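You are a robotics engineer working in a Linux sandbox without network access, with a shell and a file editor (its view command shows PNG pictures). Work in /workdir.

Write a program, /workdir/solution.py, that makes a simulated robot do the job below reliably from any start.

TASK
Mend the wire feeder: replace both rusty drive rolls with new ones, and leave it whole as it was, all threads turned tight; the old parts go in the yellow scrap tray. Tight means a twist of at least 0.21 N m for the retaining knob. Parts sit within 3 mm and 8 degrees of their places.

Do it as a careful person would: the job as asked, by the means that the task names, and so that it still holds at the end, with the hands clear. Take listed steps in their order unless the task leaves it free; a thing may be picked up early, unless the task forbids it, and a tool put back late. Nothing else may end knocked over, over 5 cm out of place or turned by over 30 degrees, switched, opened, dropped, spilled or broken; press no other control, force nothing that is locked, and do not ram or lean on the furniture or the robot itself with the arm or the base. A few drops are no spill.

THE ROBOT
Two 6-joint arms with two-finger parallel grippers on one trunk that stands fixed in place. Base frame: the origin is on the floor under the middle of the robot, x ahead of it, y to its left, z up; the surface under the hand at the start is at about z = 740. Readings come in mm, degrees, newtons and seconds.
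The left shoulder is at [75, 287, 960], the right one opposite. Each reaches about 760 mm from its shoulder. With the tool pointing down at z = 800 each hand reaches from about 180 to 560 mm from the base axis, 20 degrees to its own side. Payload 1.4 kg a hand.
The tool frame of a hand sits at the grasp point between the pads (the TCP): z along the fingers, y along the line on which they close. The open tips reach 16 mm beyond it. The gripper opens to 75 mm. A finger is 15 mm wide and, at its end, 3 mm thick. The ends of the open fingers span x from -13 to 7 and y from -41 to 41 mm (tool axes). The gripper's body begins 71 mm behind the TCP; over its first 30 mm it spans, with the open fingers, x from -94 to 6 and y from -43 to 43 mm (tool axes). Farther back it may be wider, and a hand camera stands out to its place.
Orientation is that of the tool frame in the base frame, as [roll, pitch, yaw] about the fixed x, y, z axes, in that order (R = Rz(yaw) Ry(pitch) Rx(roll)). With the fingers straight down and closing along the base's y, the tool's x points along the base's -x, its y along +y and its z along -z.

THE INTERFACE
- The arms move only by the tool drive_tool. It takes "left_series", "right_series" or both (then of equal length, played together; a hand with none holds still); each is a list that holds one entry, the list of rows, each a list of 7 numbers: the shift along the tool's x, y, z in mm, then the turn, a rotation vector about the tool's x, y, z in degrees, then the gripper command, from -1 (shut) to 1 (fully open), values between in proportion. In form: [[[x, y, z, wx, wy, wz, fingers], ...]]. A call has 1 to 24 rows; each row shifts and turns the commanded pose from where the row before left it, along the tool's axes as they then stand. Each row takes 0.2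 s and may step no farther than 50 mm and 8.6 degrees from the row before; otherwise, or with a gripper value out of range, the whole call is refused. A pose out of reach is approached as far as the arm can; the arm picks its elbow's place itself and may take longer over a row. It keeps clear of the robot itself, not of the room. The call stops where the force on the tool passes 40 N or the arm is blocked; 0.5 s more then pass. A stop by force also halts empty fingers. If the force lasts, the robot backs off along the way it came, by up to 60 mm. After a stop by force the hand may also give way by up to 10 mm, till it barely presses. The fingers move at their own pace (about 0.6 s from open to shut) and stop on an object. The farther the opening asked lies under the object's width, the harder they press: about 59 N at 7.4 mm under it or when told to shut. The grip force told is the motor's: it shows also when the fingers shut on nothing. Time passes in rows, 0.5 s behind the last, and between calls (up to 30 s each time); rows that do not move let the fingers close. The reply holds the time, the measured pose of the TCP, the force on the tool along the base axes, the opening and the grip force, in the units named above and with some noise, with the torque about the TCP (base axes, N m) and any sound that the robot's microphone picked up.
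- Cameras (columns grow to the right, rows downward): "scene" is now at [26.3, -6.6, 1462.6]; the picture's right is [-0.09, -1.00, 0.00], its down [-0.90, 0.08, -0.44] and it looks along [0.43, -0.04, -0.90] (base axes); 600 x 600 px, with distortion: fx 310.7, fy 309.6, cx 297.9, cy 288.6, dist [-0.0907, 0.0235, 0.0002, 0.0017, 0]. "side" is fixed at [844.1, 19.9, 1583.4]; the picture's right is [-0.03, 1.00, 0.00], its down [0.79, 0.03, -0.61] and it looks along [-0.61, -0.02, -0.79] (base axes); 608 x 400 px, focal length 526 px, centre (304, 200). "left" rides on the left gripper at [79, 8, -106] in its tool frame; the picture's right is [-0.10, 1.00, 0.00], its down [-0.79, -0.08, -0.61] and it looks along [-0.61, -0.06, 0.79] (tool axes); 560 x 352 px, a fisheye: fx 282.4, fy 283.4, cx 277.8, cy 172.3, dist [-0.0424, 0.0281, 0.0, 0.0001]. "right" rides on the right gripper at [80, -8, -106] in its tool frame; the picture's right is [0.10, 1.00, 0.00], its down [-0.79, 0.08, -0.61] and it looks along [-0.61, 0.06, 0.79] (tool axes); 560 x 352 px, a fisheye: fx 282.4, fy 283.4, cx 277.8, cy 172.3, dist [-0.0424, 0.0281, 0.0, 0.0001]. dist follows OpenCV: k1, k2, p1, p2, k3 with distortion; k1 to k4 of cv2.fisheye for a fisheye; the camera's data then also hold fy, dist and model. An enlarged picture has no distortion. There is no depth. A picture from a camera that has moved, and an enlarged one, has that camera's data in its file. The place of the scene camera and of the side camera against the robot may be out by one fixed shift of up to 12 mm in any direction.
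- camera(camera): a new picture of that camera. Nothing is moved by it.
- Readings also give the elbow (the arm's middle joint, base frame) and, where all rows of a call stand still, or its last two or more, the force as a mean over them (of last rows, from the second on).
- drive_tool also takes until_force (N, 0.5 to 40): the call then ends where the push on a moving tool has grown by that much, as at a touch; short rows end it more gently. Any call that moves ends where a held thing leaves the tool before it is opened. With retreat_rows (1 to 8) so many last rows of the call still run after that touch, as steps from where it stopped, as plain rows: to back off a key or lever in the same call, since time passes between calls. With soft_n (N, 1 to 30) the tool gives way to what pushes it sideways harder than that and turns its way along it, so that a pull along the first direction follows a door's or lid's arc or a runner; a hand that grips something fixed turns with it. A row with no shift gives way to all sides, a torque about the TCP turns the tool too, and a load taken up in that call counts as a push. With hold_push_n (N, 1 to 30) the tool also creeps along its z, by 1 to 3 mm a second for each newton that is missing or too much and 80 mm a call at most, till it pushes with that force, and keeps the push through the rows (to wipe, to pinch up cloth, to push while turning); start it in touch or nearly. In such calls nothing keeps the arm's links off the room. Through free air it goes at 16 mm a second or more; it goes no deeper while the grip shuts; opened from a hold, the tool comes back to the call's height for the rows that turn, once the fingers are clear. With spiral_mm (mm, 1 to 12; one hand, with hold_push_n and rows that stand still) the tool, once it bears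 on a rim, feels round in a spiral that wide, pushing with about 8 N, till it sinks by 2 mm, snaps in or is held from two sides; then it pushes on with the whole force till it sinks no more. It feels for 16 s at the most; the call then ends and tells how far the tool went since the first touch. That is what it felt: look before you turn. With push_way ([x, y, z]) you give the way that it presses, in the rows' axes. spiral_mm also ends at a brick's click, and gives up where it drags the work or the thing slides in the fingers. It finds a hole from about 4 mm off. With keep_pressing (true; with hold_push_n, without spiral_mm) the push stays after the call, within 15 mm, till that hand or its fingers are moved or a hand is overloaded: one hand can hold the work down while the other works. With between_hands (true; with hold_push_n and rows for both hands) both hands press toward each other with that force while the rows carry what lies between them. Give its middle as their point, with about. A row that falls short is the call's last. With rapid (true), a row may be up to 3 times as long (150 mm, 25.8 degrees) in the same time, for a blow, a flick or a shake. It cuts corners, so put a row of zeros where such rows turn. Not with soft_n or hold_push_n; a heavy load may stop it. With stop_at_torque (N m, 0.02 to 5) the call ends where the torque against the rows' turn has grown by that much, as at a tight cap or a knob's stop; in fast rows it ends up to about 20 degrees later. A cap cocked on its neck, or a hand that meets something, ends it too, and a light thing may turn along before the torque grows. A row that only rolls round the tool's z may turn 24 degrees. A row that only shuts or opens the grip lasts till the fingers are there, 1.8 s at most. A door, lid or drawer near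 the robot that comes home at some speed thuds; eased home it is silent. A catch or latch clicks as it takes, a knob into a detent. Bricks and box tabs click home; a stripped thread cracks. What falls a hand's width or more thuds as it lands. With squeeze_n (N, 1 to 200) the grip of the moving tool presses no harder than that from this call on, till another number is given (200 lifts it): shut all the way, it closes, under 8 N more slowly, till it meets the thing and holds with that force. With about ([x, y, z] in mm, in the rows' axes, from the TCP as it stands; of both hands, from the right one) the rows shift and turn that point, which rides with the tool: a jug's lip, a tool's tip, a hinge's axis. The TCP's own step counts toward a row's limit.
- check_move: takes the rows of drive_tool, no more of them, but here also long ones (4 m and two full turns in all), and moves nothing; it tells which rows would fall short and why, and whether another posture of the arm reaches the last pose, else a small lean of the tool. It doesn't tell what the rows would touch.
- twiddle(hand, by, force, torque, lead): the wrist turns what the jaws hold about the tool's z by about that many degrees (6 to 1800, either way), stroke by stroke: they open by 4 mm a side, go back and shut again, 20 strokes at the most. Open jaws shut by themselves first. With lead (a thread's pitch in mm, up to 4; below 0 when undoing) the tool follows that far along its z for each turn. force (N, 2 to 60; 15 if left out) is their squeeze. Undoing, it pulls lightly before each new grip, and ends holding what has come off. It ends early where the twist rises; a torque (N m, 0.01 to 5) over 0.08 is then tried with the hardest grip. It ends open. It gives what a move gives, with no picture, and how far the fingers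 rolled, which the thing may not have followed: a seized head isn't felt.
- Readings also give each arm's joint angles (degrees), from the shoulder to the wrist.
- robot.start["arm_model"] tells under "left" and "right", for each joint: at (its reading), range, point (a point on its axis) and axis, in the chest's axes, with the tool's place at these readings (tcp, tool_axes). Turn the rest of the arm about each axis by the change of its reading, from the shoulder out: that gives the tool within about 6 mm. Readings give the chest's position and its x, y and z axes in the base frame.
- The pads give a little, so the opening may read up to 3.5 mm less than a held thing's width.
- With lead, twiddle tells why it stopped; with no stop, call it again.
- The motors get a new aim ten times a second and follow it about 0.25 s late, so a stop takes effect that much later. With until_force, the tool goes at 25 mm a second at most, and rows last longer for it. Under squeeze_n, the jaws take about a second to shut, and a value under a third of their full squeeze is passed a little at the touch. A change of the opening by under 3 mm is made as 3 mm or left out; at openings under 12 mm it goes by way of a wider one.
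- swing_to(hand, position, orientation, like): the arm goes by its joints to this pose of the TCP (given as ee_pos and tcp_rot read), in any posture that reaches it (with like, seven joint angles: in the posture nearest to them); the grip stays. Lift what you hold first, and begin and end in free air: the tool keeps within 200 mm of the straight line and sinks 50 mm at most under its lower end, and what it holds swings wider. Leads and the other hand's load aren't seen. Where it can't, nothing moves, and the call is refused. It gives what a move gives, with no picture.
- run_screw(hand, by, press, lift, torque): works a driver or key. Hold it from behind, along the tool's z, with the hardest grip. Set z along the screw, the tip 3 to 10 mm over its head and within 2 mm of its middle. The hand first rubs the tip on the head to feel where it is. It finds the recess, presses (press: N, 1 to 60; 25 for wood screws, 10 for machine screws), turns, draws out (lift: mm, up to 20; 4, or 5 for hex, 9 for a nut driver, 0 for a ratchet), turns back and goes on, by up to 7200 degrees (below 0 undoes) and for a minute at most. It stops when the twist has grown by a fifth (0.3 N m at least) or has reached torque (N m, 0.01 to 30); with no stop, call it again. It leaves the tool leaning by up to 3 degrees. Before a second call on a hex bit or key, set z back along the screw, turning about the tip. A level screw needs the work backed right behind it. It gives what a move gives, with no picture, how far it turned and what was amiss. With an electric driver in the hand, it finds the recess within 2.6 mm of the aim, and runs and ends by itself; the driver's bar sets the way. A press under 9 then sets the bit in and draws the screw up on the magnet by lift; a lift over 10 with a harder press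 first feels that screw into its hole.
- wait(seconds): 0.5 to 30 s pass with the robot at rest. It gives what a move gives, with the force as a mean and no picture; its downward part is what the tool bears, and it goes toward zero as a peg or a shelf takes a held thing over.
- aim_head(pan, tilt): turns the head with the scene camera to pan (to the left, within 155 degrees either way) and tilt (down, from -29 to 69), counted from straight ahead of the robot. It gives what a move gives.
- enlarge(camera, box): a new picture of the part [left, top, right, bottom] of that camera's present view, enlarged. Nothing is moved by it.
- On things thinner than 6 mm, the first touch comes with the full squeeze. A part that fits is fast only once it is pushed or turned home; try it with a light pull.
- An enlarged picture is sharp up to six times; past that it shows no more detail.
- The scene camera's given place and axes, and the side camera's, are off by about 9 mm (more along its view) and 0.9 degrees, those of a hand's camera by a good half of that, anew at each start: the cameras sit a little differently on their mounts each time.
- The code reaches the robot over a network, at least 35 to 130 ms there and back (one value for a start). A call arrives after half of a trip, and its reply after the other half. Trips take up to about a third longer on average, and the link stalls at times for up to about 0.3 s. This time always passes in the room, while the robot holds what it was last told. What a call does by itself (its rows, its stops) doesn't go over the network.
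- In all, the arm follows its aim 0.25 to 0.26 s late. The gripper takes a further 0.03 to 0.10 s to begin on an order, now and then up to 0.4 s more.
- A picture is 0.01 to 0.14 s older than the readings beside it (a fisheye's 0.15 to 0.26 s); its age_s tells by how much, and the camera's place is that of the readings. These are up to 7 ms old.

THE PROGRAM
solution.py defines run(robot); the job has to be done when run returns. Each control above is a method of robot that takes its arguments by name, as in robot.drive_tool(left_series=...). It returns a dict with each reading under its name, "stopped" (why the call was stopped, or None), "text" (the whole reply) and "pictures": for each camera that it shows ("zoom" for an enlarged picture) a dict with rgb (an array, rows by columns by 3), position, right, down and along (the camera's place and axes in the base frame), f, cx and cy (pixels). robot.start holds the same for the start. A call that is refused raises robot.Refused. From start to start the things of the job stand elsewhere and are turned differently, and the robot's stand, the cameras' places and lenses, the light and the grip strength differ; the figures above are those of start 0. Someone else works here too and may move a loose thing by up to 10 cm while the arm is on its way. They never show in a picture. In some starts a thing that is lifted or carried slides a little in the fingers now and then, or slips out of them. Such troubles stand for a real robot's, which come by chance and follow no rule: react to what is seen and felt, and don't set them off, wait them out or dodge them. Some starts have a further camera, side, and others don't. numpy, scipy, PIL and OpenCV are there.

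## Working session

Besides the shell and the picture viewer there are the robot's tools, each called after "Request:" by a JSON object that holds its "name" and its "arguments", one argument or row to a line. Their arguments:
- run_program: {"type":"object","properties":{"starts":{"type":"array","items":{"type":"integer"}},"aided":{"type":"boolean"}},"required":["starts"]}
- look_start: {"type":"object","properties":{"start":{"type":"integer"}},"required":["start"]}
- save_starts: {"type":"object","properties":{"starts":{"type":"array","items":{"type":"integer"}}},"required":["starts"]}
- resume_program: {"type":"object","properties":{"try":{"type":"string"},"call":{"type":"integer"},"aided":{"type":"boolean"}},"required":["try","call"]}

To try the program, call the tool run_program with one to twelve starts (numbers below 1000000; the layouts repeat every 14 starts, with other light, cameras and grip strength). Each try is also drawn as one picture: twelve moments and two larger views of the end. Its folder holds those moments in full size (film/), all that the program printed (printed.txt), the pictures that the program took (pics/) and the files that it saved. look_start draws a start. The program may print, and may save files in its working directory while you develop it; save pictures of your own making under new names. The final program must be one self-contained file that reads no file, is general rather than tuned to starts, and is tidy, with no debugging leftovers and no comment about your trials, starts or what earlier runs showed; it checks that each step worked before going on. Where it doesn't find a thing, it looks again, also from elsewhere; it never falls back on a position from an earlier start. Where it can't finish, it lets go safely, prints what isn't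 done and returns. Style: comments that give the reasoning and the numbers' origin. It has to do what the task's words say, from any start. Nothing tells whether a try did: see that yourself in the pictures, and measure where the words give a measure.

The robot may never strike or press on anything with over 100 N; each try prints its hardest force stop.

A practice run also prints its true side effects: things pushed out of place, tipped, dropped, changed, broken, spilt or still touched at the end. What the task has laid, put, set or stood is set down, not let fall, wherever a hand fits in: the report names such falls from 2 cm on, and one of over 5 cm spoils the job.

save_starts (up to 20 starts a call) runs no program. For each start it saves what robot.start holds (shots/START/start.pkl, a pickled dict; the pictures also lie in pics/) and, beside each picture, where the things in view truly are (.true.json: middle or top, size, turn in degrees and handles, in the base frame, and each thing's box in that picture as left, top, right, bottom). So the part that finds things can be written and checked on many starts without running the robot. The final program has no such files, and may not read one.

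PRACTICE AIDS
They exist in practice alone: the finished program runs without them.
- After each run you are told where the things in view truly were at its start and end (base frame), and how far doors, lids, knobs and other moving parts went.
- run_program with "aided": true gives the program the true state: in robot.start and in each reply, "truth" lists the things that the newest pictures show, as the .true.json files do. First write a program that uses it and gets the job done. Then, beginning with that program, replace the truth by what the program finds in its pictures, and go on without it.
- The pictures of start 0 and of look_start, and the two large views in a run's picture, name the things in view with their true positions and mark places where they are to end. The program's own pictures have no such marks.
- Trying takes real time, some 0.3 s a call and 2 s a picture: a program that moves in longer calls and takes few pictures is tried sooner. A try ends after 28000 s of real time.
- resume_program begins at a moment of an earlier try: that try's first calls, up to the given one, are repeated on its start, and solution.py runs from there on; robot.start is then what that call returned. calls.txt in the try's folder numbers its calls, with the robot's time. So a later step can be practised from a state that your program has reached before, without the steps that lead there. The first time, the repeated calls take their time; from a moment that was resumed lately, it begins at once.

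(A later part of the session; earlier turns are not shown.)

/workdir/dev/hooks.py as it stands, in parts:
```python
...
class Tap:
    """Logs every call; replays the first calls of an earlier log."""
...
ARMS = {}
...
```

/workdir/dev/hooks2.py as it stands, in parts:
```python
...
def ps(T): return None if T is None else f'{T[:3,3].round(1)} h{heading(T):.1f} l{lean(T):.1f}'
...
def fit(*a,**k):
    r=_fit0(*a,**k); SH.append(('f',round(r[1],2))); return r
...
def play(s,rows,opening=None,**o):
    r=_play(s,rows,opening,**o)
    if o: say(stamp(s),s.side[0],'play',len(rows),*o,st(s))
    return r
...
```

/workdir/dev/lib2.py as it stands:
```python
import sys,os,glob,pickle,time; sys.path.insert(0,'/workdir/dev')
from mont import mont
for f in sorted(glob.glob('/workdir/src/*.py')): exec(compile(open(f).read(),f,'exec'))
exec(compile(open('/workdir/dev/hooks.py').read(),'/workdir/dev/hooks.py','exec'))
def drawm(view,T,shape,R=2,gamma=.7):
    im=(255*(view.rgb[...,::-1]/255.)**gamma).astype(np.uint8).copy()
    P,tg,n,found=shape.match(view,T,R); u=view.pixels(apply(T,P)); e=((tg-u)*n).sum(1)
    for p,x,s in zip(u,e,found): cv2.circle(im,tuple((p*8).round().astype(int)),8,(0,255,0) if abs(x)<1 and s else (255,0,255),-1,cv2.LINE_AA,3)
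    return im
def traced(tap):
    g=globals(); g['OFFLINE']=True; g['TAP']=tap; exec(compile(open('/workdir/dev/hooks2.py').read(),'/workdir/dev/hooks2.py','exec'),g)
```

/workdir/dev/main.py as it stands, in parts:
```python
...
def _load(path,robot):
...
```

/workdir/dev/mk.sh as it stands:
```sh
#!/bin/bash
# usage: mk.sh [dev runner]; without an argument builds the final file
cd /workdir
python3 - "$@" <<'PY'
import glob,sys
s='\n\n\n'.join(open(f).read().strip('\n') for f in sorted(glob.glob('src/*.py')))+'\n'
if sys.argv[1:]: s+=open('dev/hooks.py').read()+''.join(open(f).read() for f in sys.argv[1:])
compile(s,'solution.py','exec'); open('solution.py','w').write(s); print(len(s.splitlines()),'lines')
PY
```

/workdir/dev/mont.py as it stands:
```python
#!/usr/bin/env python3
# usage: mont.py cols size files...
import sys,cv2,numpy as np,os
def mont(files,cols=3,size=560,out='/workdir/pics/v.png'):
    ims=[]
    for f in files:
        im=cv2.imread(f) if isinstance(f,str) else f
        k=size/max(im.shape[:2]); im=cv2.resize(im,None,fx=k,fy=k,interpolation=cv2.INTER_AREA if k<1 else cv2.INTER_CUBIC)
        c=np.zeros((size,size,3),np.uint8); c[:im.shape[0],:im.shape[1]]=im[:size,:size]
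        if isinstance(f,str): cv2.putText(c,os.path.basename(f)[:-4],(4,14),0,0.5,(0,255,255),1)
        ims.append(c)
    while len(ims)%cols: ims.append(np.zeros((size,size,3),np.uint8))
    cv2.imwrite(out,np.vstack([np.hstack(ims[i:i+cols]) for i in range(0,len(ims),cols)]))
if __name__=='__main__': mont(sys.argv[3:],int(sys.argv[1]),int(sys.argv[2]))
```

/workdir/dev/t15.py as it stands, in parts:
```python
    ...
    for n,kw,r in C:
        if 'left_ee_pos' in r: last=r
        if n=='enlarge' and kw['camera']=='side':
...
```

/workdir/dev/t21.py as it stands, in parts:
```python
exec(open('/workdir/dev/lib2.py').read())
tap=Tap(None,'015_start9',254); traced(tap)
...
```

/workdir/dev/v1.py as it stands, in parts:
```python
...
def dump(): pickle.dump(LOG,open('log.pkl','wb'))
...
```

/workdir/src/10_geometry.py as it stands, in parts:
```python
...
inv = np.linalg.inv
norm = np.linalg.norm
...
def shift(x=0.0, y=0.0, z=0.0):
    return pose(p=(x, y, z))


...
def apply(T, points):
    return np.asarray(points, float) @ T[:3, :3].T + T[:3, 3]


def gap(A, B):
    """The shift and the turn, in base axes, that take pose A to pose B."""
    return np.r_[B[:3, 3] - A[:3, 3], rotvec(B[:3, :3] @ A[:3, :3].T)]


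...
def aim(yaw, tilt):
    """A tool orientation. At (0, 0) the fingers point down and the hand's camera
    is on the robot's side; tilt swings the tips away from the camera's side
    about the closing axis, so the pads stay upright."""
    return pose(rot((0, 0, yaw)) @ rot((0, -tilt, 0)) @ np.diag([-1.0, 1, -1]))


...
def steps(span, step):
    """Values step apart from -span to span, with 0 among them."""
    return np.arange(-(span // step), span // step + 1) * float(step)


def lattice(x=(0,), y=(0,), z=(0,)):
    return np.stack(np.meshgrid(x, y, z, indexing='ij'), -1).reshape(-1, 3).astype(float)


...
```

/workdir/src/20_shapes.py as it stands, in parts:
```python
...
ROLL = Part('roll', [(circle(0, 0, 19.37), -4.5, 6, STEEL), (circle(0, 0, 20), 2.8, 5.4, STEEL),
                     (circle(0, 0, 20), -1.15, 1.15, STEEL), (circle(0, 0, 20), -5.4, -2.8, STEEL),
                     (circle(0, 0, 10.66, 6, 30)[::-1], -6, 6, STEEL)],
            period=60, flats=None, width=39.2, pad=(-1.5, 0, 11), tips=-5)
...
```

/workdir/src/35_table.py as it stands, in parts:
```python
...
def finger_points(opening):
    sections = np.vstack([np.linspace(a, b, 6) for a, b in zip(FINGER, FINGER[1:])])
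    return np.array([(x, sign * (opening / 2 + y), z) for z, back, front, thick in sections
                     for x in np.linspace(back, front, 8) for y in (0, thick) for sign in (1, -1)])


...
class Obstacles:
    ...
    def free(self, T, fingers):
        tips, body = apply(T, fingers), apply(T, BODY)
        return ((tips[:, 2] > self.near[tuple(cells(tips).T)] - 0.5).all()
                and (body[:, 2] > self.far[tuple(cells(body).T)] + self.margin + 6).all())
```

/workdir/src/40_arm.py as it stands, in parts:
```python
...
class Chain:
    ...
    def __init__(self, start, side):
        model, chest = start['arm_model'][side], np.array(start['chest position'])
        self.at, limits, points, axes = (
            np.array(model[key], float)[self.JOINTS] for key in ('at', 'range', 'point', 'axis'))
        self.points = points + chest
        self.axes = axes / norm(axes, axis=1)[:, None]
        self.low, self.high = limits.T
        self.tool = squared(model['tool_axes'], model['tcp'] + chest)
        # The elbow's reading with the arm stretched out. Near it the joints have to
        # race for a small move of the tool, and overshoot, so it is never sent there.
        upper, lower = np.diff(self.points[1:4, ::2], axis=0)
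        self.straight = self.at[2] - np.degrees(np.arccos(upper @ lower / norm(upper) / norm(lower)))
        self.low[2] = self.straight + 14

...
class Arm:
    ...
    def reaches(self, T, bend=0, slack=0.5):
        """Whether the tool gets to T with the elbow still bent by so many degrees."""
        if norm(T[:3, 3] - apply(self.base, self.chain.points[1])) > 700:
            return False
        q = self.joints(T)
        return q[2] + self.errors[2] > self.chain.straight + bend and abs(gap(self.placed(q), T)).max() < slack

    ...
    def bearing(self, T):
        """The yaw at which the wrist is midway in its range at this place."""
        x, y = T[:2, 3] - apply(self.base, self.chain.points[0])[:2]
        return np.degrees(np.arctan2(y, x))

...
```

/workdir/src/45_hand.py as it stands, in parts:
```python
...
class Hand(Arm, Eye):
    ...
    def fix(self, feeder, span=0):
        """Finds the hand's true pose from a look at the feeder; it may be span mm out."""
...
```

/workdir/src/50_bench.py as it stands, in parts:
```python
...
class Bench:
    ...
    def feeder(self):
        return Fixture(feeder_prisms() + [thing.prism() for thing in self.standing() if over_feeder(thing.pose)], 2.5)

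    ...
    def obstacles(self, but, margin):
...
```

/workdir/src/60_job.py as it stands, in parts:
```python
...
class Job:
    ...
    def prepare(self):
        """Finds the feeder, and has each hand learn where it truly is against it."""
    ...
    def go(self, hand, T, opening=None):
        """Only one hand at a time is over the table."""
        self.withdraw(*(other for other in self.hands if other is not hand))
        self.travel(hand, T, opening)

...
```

Request:
{"name": "run_program", "arguments": {
  "starts": [40,41],
  "aided": true
}}

```text
start 40: the program ran to its end; ended at 610 s after 395 calls; force stops 0; side effects: none; picture: runs/017_start40/film.png
truly, at the start (base frame, mm): drive roll middle [363.0, 211.0, 746.0], turned 42.0 degrees; drive roll middle [492.0, 155.0, 746.0], turned -58.0 degrees; retaining knob middle [445.0, 34.0, 835.0], turned -90.0 degrees; retaining knob middle [445.0, -34.0, 835.0], turned -90.0 degrees; rusty drive roll middle [445.0, 34.0, 817.0], turned -90.0 degrees; rusty drive roll middle [445.0, -34.0, 817.0], turned -90.0 degrees; feeder scrap top [424.0, -306.0, 744.0], turned -65.0 degrees; yellow scrap tray middle [424.0, -306.0, 755.0], turned -65.0 degrees
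truly, at the end (base frame, mm): drive roll middle [445.0, 34.0, 817.0], turned 30.0 degrees; drive roll middle [445.0, -34.0, 817.0], turned -90.0 degrees; retaining knob middle [445.0, 34.0, 835.0], turned -97.0 degrees; retaining knob middle [445.0, -34.0, 835.0], turned -91.0 degrees; rusty drive roll middle [440.0, -331.0, 750.0], turned -96.0 degrees; rusty drive roll middle [414.0, -280.0, 750.0], turned -96.0 degrees; feeder scrap top [424.0, -306.0, 744.0], turned -65.0 degrees; yellow scrap tray middle [424.0, -306.0, 755.0], turned -65.0 degrees
Setback in scrapping the left rusty roll: the rusty roll is not where it was.
Setback in fitting the right new roll: the new roll is not where it was.
Both rolls are replaced and both knobs are tight.

start 41: the program ran to its end; ended at 477 s after 273 calls; force stops 0; side effects: none; picture: runs/017_start41/film.png
truly, at the start (base frame, mm): drive roll middle [474.0, 139.0, 746.0], turned -17.0 degrees; drive roll middle [320.0, 47.0, 746.0], turned -105.0 degrees; retaining knob middle [445.0, -66.0, 835.0], turned -90.0 degrees; retaining knob middle [445.0, -134.0, 835.0], turned -90.0 degrees; rusty drive roll middle [445.0, -66.0, 817.0], turned -90.0 degrees; rusty drive roll middle [445.0, -134.0, 817.0], turned -90.0 degrees; feeder scrap top [434.0, -425.0, 744.0], turned -58.0 degrees; yellow scrap tray middle [434.0, -425.0, 755.0], turned -58.0 degrees
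truly, at the end (base frame, mm): drive roll middle [474.0, 139.0, 746.0], turned -17.0 degrees; drive roll middle [445.0, -134.0, 817.0], turned -150.0 degrees; retaining knob middle [410.0, -28.0, 810.0], turned 135.0 degrees; retaining knob middle [445.0, -134.0, 835.0], turned -94.0 degrees; rusty drive roll middle [455.0, -448.0, 750.0], turned -87.0 degrees; rusty drive roll middle [422.0, -397.0, 750.0], turned -146.0 degrees; feeder scrap top [434.0, -425.0, 744.0], turned -58.0 degrees; yellow scrap tray middle [434.0, -425.0, 755.0], turned -58.0 degrees
Setback in fitting the left new roll: the new roll is not where it was.
Setback in fitting the left new roll: the new roll is not where it was.
Setback in fitting the left new roll: the new roll is not where it was.
Not done: fitting the left new roll; fitting the left knob.
```

```bash
cd /workdir; cat > dev/lg.sh <<'EOF'
#!/bin/bash
# lg.sh run pattern before after
grep -v -e ' settle True' runs/$1/log.txt | grep -B${3:-4} -A${4:-3} -e "$2" | cut -c1-${5:-230}
EOF
chmod +x dev/lg.sh; dev/lg.sh 017_start40 SETBACK 5 0; echo; grep LINED runs/017_start4[01]/log.txt | grep knob | cut -c1-200; echo; dev/lg.sh 017_start41 SETBACK 4 0
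```

```text
[104 206s]  __init__ rusty roll right m4 sweep90 from [-4.3 34.  89. ] yaw0 t15 to [ -10.1 -335.    22. ] yaw-6 t15
[104 206s]  __init__ rusty roll right m4 sweep90 from [-4.3 34.  89. ] yaw0 t15 to [ -10.1 -335.    22. ] yaw-6 t15
[105 208s] r travel [ -3.5  34.3 129.5] yaw0 t15 miss[-1. -0. -6. -0.  0. -0.] w51.5
[106 208s] r fix True [ 0.6 -2.  -2.3 -0.1  0.7 -0.2] [('f', 0.98)]
[107 208s] r find roll near [ 0. 34. 77.] -> None [('s', 0.45)]
!!!!! SETBACK Setback('the rusty roll is not where it was') ['<lambda>', 'scrap', 'pick', 'approach']
--
===== [183] fitting the right new roll
[183 309s]  __init__ new roll left m4 sweep90 from [ 45.  152.6  17.5] yaw91 t5 to [ -1.2 -36.1  88.5] yaw60 t5
[183 309s]  __init__ new roll left m4 sweep90 from [ 45.  152.6  17.5] yaw91 t5 to [ -1.2 -36.1  88.5] yaw60 t5
[185 316s] l travel [ 44.5 153.2  53.3] yaw92 t5 miss[ 1. -1. -1. -0.  0. -0.] w50.7 (2 calls)
[186 316s] l find roll near [ 45. 155.   6.] -> None [('s', 0.45)]
!!!!! SETBACK Setback('the new roll is not where it was') ['<lambda>', 'fit_roll', 'pick', 'approach']

runs/017_start40/log.txt:LINED retaining knob [445.0, 33.0, 846.0] y-90.0 t0; retaining knob [412.0, -72.0, 810.0] y180.0 t0
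runs/017_start40/log.txt:LINED retaining knob [445.0, 34.0, 835.0] y-97.0 t0; retaining knob [444.0, -34.0, 845.0] y-90.0 t2
runs/017_start41/log.txt:LINED retaining knob [410.0, -28.0, 810.0] y135.0 t0; retaining knob [444.0, -134.0, 847.0] y-90.0 t0

[134 264s]  __init__ new roll left m4 sweep90 from [ 22.6 241.3  18.1] yaw-33 t20 to [-3.7 37.7 89.1] yaw-45 t20
[135 268s] r travel [-257.5 -428.1  219.7] yaw-50 t0 miss[ 2. -1.  0. -0. -0.  0.] w50.8
[136 274s] l travel [ 21.9 239.9  52.9] yaw-32 t20 miss[ 1.  1.  0.  0. -0. -0.] w51.0
[137 274s] l find roll near [ 27. 239.   6.] -> None [('s', 0.09)]
!!!!! SETBACK Setback('the new roll is not where it was') ['<lambda>', 'fit_roll', 'pick', 'approach']
--
[143 280s]  __init__ new roll left m4 sweep90 from [ 22.3 241.2  18.1] yaw-32 t20 to [-3.7 37.7 89.1] yaw-45 t20
[143 280s]  __init__ new roll left m4 sweep90 from [ 22.3 241.2  18.1] yaw-32 t20 to [-3.7 37.7 89.1] yaw-45 t20
[144 289s] l travel [ 20.7 239.7  53.7] yaw-32 t20 miss[ 2.  1. -1.  0.  0.  0.] w51.0
[145 289s] l find roll near [ 27. 238.   6.] -> None [('s', 0.11)]
!!!!! SETBACK Setback('the new roll is not where it was') ['<lambda>', 'fit_roll', 'pick', 'approach']
--
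[151 295s]  __init__ new roll left m4 sweep90 from [ 22.3 241.2  18.1] yaw-33 t20 to [-3.7 37.7 89.1] yaw-45 t20
[151 295s]  __init__ new roll left m4 sweep90 from [ 22.3 241.2  18.1] yaw-33 t20 to [-3.7 37.7 89.1] yaw-45 t20
[152 305s] l travel [ 20.  239.8  53.1] yaw-33 t20 miss[ 2.  1. -0.  0. -0. -0.] w51.0
[153 305s] l find roll near [ 27. 238.   6.] -> None [('s', 0.12)]
!!!!! SETBACK Setback('the new roll is not where it was') ['<lambda>', 'fit_roll', 'pick', 'approach']
```

View /workdir/runs/017_start40/film.png

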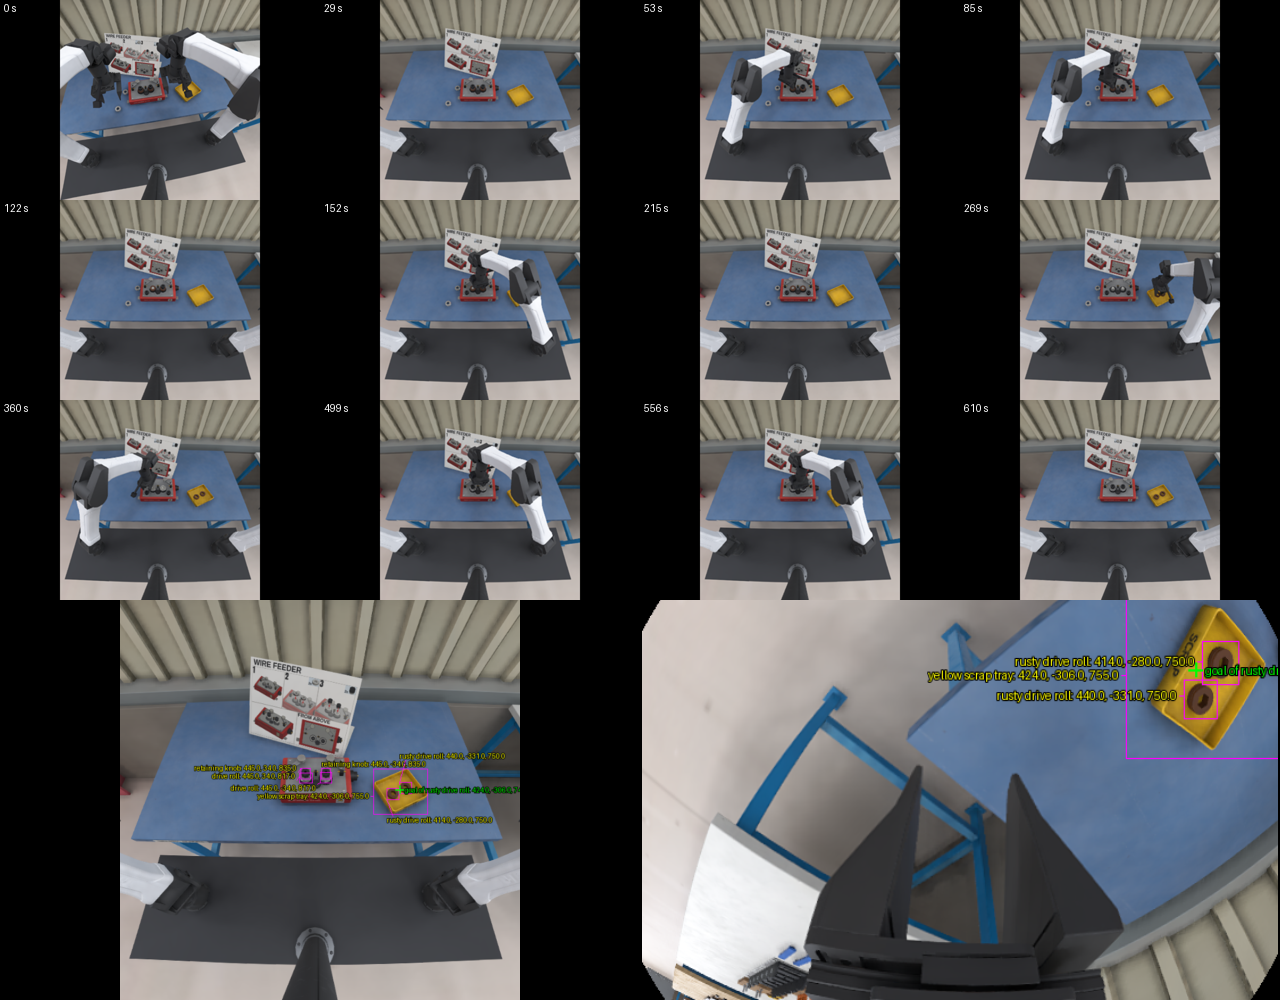

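```bash
cd /workdir/dev; cat > rp.py <<'EOF'
exec(open('/workdir/dev/lib2.py').read())
TAP=None; traced(None)
exec(open('/workdir/dev/main.py').read())
_save=lambda *a:0
SEARCHES=[]
_s1=search
def search(view,shape,*a,**k):
    r=_s1(view,shape,*a,**k); SEARCHES.append((TAP.n,view,shape,a,r)); return r
_C={}
def replay(runname,n,upto=10**6,fn=None):
    """Runs the job offline from the checkpoint at call n."""
    global TAP
    TAP=Tap(None,runname,upto); TAP.n=n
    job=_load(f'/workdir/runs/{runname}/state_{n}.pkl',TAP); ARMS.update({h.side:h for h in job.hands})
    try: (fn or Job.mend)(job)
    except (EOFError,RuntimeError) as e: print('END',repr(e))
    return job
def pic(i,**k):
    n,view,shape,a,r=SEARCHES[i]; im=drawm(view,inv(view.place)@r[0],shape,**k); im[view.blocked>0]//=2
    cv2.putText(im,f'{n} {r[1]:.2f}',(5,25),0,.8,(0,255,255),2); return im
EOF
cat > t22.py <<'EOF'
exec(open('/workdir/dev/rp.py').read())
say=lambda *a:0
ims=[]
for r,n,u in (('017_start40',104,107),('017_start40',183,186),('017_start41',134,137)):
    replay(r,n,u); ims.append(pic(-1,gamma=1))
mont(ims,3,540)
EOF
python3 t22.py
```

```text
Setback in scrapping the left rusty roll: the rusty roll is not where it was.
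END EOFError()
Setback in fitting the right new roll: the new roll is not where it was.
END EOFError()
Setback in fitting the left new roll: the new roll is not where it was.
END EOFError()
```

View /workdir/pics/v.png

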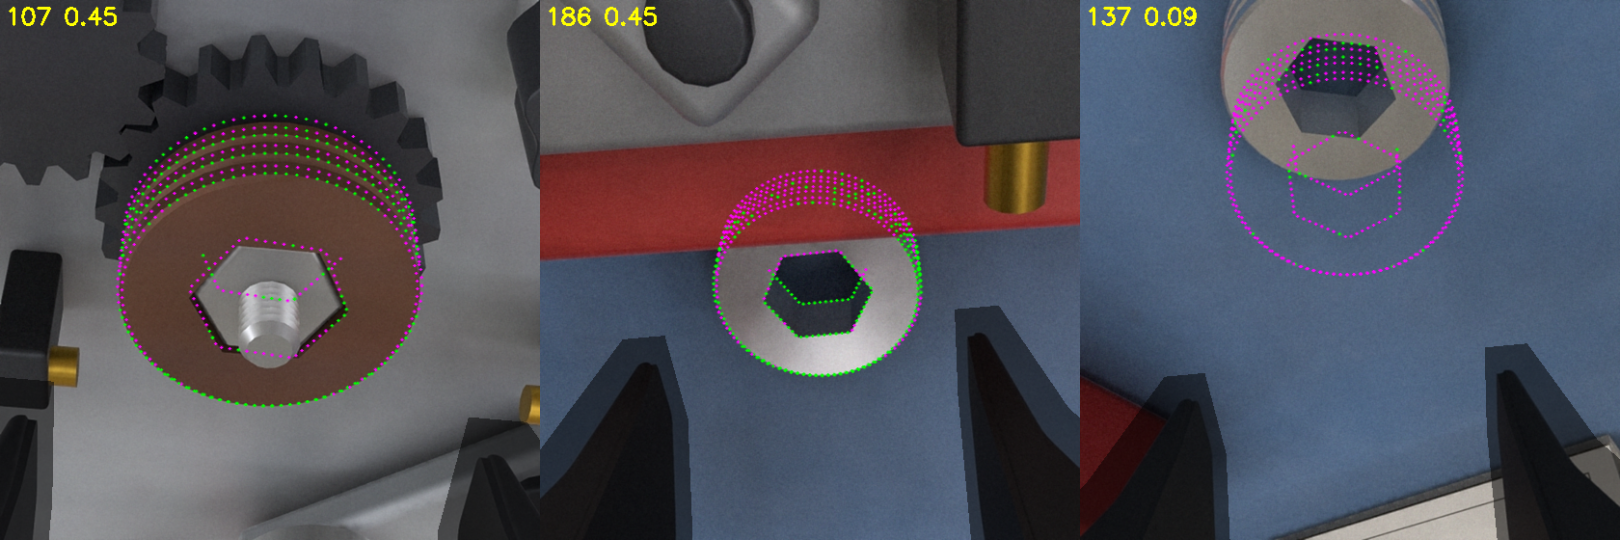

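```bash
cd /workdir/dev; head -24 ../runs/017_start41/log.txt | cut -c1-260; cat > t22.py <<'EOF'
exec(open('/workdir/dev/rp.py').read())
say=lambda *a:0
J=replay('017_start41',134,137)
n,view,shape,a,r=SEARCHES[-1]
h=J.hands[0]; print(h.errors,h.rest, np.sqrt(np.diag(h.doubt)), 'mount', h.mount[:3,3]); print(J.hands[1].errors,J.hands[1].rest)
near=a[0][len(a[0])//2]
T,s=search(view,ROLL,a[0],lattice(steps(45,2),steps(45,2),steps(24,6)),2,(5,5,5,3,3,10)); print(ps(T),s, gap(near,T))
EOF
python3 t22.py
```

```text
===== [0] finding the feeder
[1 5s] l travel [200.2 540.1 218.6] yaw50 t0 miss[-0. -0.  1.  0.  0. -0.] w75.0
[2 8s] r travel [ 197.5 -541.5  218.5] yaw-50 t1 miss[ 2.  1.  1.  0. -0. -0.] w75.0
[5 10s]  find_feeder feeder at [ 456.2 -111.5  740. ] h-0.1 l0.0 [('s', 0.99)] (3 calls)
[6 10s]  find_tray [  -8. -326.    0.] h-57.0 l0.0
[7 10s] s find roll near [-128.  144.    6.] -> [-122.   146.9   -1.3] h-14.2 l0.2 [('s', 0.58)]
[8 10s] s find roll near [ 26. 236.   6.] -> [ 27.  238.5   9.8] h12.3 l0.6 [('s', 0.65)]
[8 10s]  survey tray [  -8. -326.    0.] h-57.0 l0.0 rusty roll [ 0. 34. 77.] h0.0 l0.0; knob [ 0. 34. 95.] h0.0 l0.0; new roll [-122.   146.9    6. ] h-14.2 l0.0; rusty roll [  0. -34.  77.] h0.0 l0.0; knob [  0. -34.  95.] h0.0 l0.0; new roll [ 27.  238.5   
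[9 17s] r travel [-156.  -217.3  139.4] yaw-20 t0 miss[ 0. -1.  1. -0. -0.  0.] w75.0
[13 20s] r calibrate True [('f', 0.98)] (4 calls)
[14 24s] r travel [-56.4 -25.1 198.6] yaw26 t15 miss[ 2. -1.  1.  0. -0. -0.] w60.1
[15 24s] r fix True [ 11.8 -16.6  -2.3  -2.7   1.2   0.3] [('f', 0.06), ('s', 0.85)]
[16 29s] r travel [-257.1 -428.6  218.5] yaw-50 t1 miss[ 1. -0.  1. -0. -0.  0.] w60.1
[17 32s] l travel [-158.2  439.7  139.3] yaw20 t0 miss[ 1.  2.  1.  0. -0.  0.] w75.0
[21 35s] l calibrate True [('f', 1.0)] (4 calls)
[22 39s] l travel [-43.2  41.6 201.9] yaw-46 t18 miss[ 1.  2. -2.  2.  2. -0.] w60.1
[23 39s] l fix True [  5.6  10.7 -27.8   6.5   4.1   1.6] [('f', 0.21), ('s', 0.82)]
TRUTH drive roll [474.0, 139.0, 746.0] y-17.0 t0; drive roll [320.0, 47.0, 746.0] y-105.0 t0; retaining knob [445.0, -66.0, 835.0] y-90.0 t0; retaining knob [445.0, -134.0, 835.0] y-90.0 t0; rusty drive roll [445.0, -66.0, 817.0] y-90.0 t0; rusty drive roll [4
===== [23] taking the left knob off
[23 39s]  __init__ knob right m4 sweep90 from [ -4.   32.3 106.8] yaw22 t10 to [-37.   73.7  81.5] yaw-22 t10
[25 47s] l travel [-257.1  651.1  218.4] yaw50 t0 miss[ 0.  0.  2.  0.  0. -0.] w60.1 (2 calls)
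[26 52s] r travel [ -6.1  30.6 138.5] yaw23 t10 miss[ 2.  2.  3.  0. -0. -0.] w38.9
[27 52s] r fix True [-0.2 -0.5  0.7 -0.3  0.  -0.1] [('f', 0.87)]
[28 52s] r find knob near [ 0. 34. 95.] -> [-0.2 33.8 95.3] h-0.1 l0.5 [('s', 0.89)]
Setback in fitting the left new roll: the new roll is not where it was.
END EOFError()
[ -0.45   2.     1.44   3.98   1.79   0.61  14.18 -10.82  -1.63] [ 0.75 -0.51 -1.93  0.06  0.08  0.12] [0.75 0.63 0.88 0.76 0.34 0.75 5.05 4.9  4.14] mount [  77.85   12.39 -106.56]
[-0.09 -0.03  0.39  1.91  1.87 -0.93 17.96 -5.89 -0.38] [ 0.59 -0.37  0.19  0.05  0.17 -0.07]
[  2.3 254.7 -15.8] h-47.4 l4.1 0.7966666666666666 [-24.7   16.14 -21.77   1.95   3.61   0.35]
```

```bash
cd /workdir/dev; cat > t22.py <<'EOF'
exec(open('/workdir/dev/rp.py').read())
say=lambda *a:0
J=replay('017_start41',0,23,Job.prepare)
n,view,shape,a,r=SEARCHES[-1]
ims=[pic(-1,gamma=1)]
T=inv(view.place)@r[0]
for i in range(3):
    T2,s=fit(view,shape,T,(8,6,4,3,2,2),(20,20,20,5,5,5)); print(s,gap(inv(T),inv(T2))); T=T2
ims.append(drawm(view,T,shape,gamma=1))
C=TAP.old
for i in (20,21,22):
    r=C[i][2]; print(C[i][0],r.get('time'),r.get('left_ee_pos'),r.get('left_tcp_rot'),r.get('left_joint angles'),r.get('left_ft_force'),[(k,p.get('age_s'),p['position']) for k,p in r['pictures'].items()])
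mont(ims,2,700)
EOF
python3 t22.py
```

```text
0.8687350835322196 [ 1.37 -0.82  0.77  0.23  0.36 -0.01]
0.8687350835322196 [ 0.01  0.   -0.01 -0.    0.   -0.  ]
0.8666666666666667 [-0.01 -0.01  0.02  0.    0.    0.  ]
enlarge None None None None None [('zoom', 0.236, array([222.5, 309.3, 984.5]))]
drive_tool 39.4 [413.1, -69.8, 941.9] [-179.8, 17.6, 134.0] [46.3, 57.1, 0.0, 28.0, 77.4, 89.8, 0.2] [-1.7, 2.2, -0.9] []
enlarge None None None None None [('zoom', 0.229, array([ 344.2,   14.3, 1018.6]))]
```

View /workdir/pics/v.png

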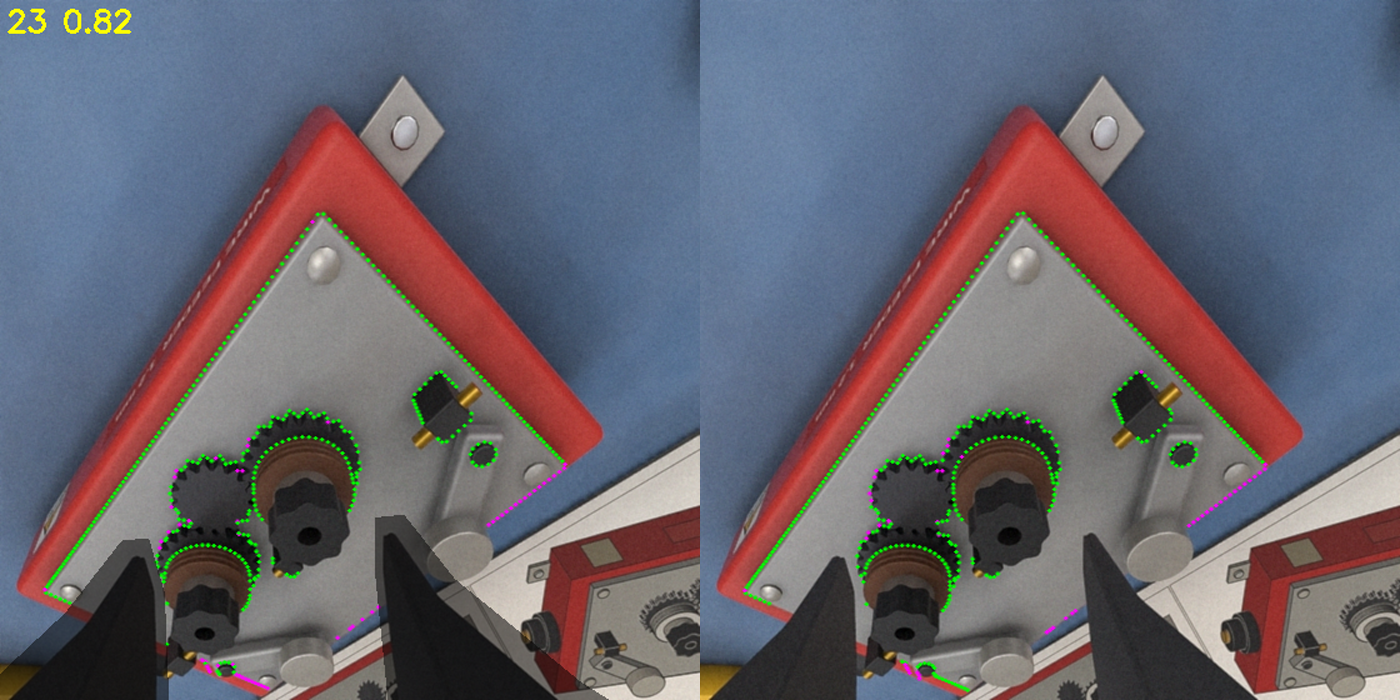

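```bash
cd /workdir; cat > dev/e9.py <<'EOF'
def run(robot):
    global TAP
    TAP=robot=Tap(robot)
    J=Job(robot); J.prepare(); B=J.bench; rng=np.random.default_rng(1); out=[]
    for hand in J.hands:
        room=B.obstacles(None,30); k=0
        for _ in range(4000):
            sign=1 if hand.side=='left' else -1
            p=np.array([rng.uniform(-260,30),sign*rng.uniform(-60,330),rng.uniform(150,215)])
            yaw=np.degrees(np.arctan2(-p[1],20-p[0]))+rng.uniform(-25,25)
            if norm(p[:2])<90: yaw=hand.bearing(shift(*p))+rng.uniform(-90,90)
            T=shift(*p)@aim(yaw,rng.uniform(0,30))
            Q=apply(inv(T@hand.mount),[0,0,60])
            if Q[2]/norm(Q)<.9 or norm(Q)>380 or not hand.reaches(T,20) or not room.free(shift(z=-30)@T,finger_points(60)): continue
            try: J.go(hand,T,70)
            except Setback: continue
            hand.play([None])
            ok=hand.fix(B.feeder(),25)
            if ok: out.append((hand.side,hand.q.copy(),hand.reading,hand.now,gap(hand.reading,hand.command)))
            k+=1
            if k>=22: break
    pickle.dump((out,J.hands[0].base,[h.mount for h in J.hands]),open('fixes.pkl','wb'))
EOF
dev/mk.sh dev/hooks2.py dev/e9.py
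```

```text
1655 lines
```

Request:
{"name": "run_program", "arguments": {
  "starts": [41,42,43,45],
  "aided": true
}}

```text
start 41: the program ran to its end; ended at 230 s after 156 calls; force stops 0; side effects: none; picture: runs/018_start41/film.png
truly, at the start (base frame, mm): drive roll middle [474.0, 139.0, 746.0], turned -17.0 degrees; drive roll middle [320.0, 47.0, 746.0], turned -105.0 degrees; retaining knob middle [445.0, -66.0, 835.0], turned -90.0 degrees; retaining knob middle [445.0, -134.0, 835.0], turned -90.0 degrees; rusty drive roll middle [445.0, -66.0, 817.0], turned -90.0 degrees; rusty drive roll middle [445.0, -134.0, 817.0], turned -90.0 degrees; feeder scrap top [434.0, -425.0, 744.0], turned -58.0 degrees; yellow scrap tray middle [434.0, -425.0, 755.0], turned -58.0 degrees
truly, at the end (base frame, mm): drive roll middle [474.0, 139.0, 746.0], turned -17.0 degrees; drive roll middle [320.0, 47.0, 746.0], turned -105.0 degrees; retaining knob middle [445.0, -66.0, 835.0], turned -90.0 degrees; retaining knob middle [445.0, -134.0, 835.0], turned -90.0 degrees; rusty drive roll middle [445.0, -66.0, 817.0], turned -90.0 degrees; rusty drive roll middle [445.0, -134.0, 817.0], turned -90.0 degrees; feeder scrap top [434.0, -425.0, 744.0], turned -58.0 degrees; wire feeder leaflet middle [705.0, -98.0, 873.0], turned -96.0 degrees; yellow scrap tray middle [434.0, -425.0, 755.0], turned -58.0 degrees

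start 42: the program ran to its end; ended at 222 s after 157 calls; force stops 0; side effects: none; picture: runs/018_start42/film.png
truly, at the start (base frame, mm): drive roll middle [317.0, 221.0, 746.0], turned 124.0 degrees; drive roll middle [286.0, -4.0, 746.0], turned -72.0 degrees; retaining knob middle [395.0, 34.0, 835.0], turned -90.0 degrees; retaining knob middle [395.0, -34.0, 835.0], turned -90.0 degrees; rusty drive roll middle [395.0, 34.0, 817.0], turned -90.0 degrees; rusty drive roll middle [395.0, -34.0, 817.0], turned -90.0 degrees; feeder scrap top [374.0, -261.0, 744.0], turned -51.0 degrees; yellow scrap tray middle [374.0, -261.0, 755.0], turned -51.0 degrees; wire feeder leaflet middle [640.0, 100.0, 873.0], turned -90.0 degrees
truly, at the end (base frame, mm): drive roll middle [317.0, 221.0, 746.0], turned 124.0 degrees; drive roll middle [286.0, -4.0, 746.0], turned -72.0 degrees; retaining knob middle [395.0, 34.0, 835.0], turned -90.0 degrees; retaining knob middle [395.0, -34.0, 835.0], turned -90.0 degrees; rusty drive roll middle [395.0, 34.0, 817.0], turned -90.0 degrees; rusty drive roll middle [395.0, -34.0, 817.0], turned -90.0 degrees; feeder scrap top [374.0, -261.0, 744.0], turned -51.0 degrees; yellow scrap tray middle [374.0, -261.0, 755.0], turned -51.0 degrees; wire feeder leaflet middle [640.0, 100.0, 873.0], turned -90.0 degrees

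start 43: the program ran to its end; ended at 225 s after 156 calls; force stops 0; side effects: none; picture: runs/018_start43/film.png
truly, at the start (base frame, mm): drive roll middle [338.0, 324.0, 746.0], turned 126.0 degrees; drive roll middle [504.0, 192.0, 746.0], turned -140.0 degrees; retaining knob middle [445.0, 34.0, 835.0], turned -90.0 degrees; retaining knob middle [445.0, -34.0, 835.0], turned -90.0 degrees; rusty drive roll middle [445.0, 34.0, 817.0], turned -90.0 degrees; rusty drive roll middle [445.0, -34.0, 817.0], turned -90.0 degrees; feeder scrap top [510.0, -286.0, 744.0], turned -85.0 degrees; yellow scrap tray middle [510.0, -286.0, 755.0], turned -85.0 degrees
truly, at the end (base frame, mm): drive roll middle [338.0, 324.0, 746.0], turned 126.0 degrees; drive roll middle [504.0, 192.0, 746.0], turned -140.0 degrees; retaining knob middle [445.0, 34.0, 835.0], turned -90.0 degrees; retaining knob middle [445.0, -34.0, 835.0], turned -90.0 degrees; rusty drive roll middle [445.0, 34.0, 817.0], turned -90.0 degrees; rusty drive roll middle [445.0, -34.0, 817.0], turned -90.0 degrees; feeder scrap top [510.0, -286.0, 744.0], turned -85.0 degrees; yellow scrap tray middle [510.0, -286.0, 755.0], turned -85.0 degrees; wire feeder leaflet middle [731.0, 85.0, 873.0], turned -103.0 degrees

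start 45: the program ran to its end; ended at 225 s after 158 calls; force stops 0; side effects: none; picture: runs/018_start45/film.png
truly, at the start (base frame, mm): drive roll middle [454.0, 254.0, 746.0], turned -27.0 degrees; drive roll middle [343.0, 14.0, 746.0], turned 109.0 degrees; retaining knob middle [445.0, 84.0, 835.0], turned -90.0 degrees; retaining knob middle [445.0, 16.0, 835.0], turned -90.0 degrees; rusty drive roll middle [445.0, 84.0, 817.0], turned -90.0 degrees; rusty drive roll middle [445.0, 16.0, 817.0], turned -90.0 degrees; feeder scrap top [364.0, -262.0, 744.0], turned -72.0 degrees; yellow scrap tray middle [364.0, -262.0, 755.0], turned -72.0 degrees; wire feeder leaflet middle [675.0, 99.0, 873.0], turned -84.0 degrees
truly, at the end (base frame, mm): drive roll middle [454.0, 254.0, 746.0], turned -27.0 degrees; drive roll middle [343.0, 14.0, 746.0], turned 109.0 degrees; retaining knob middle [445.0, 84.0, 835.0], turned -90.0 degrees; retaining knob middle [445.0, 16.0, 835.0], turned -90.0 degrees; rusty drive roll middle [445.0, 84.0, 817.0], turned -90.0 degrees; rusty drive roll middle [445.0, 16.0, 817.0], turned -90.0 degrees; feeder scrap top [364.0, -262.0, 744.0], turned -72.0 degrees; yellow scrap tray middle [364.0, -262.0, 755.0], turned -72.0 degrees; wire feeder leaflet middle [675.0, 99.0, 873.0], turned -84.0 degrees
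```

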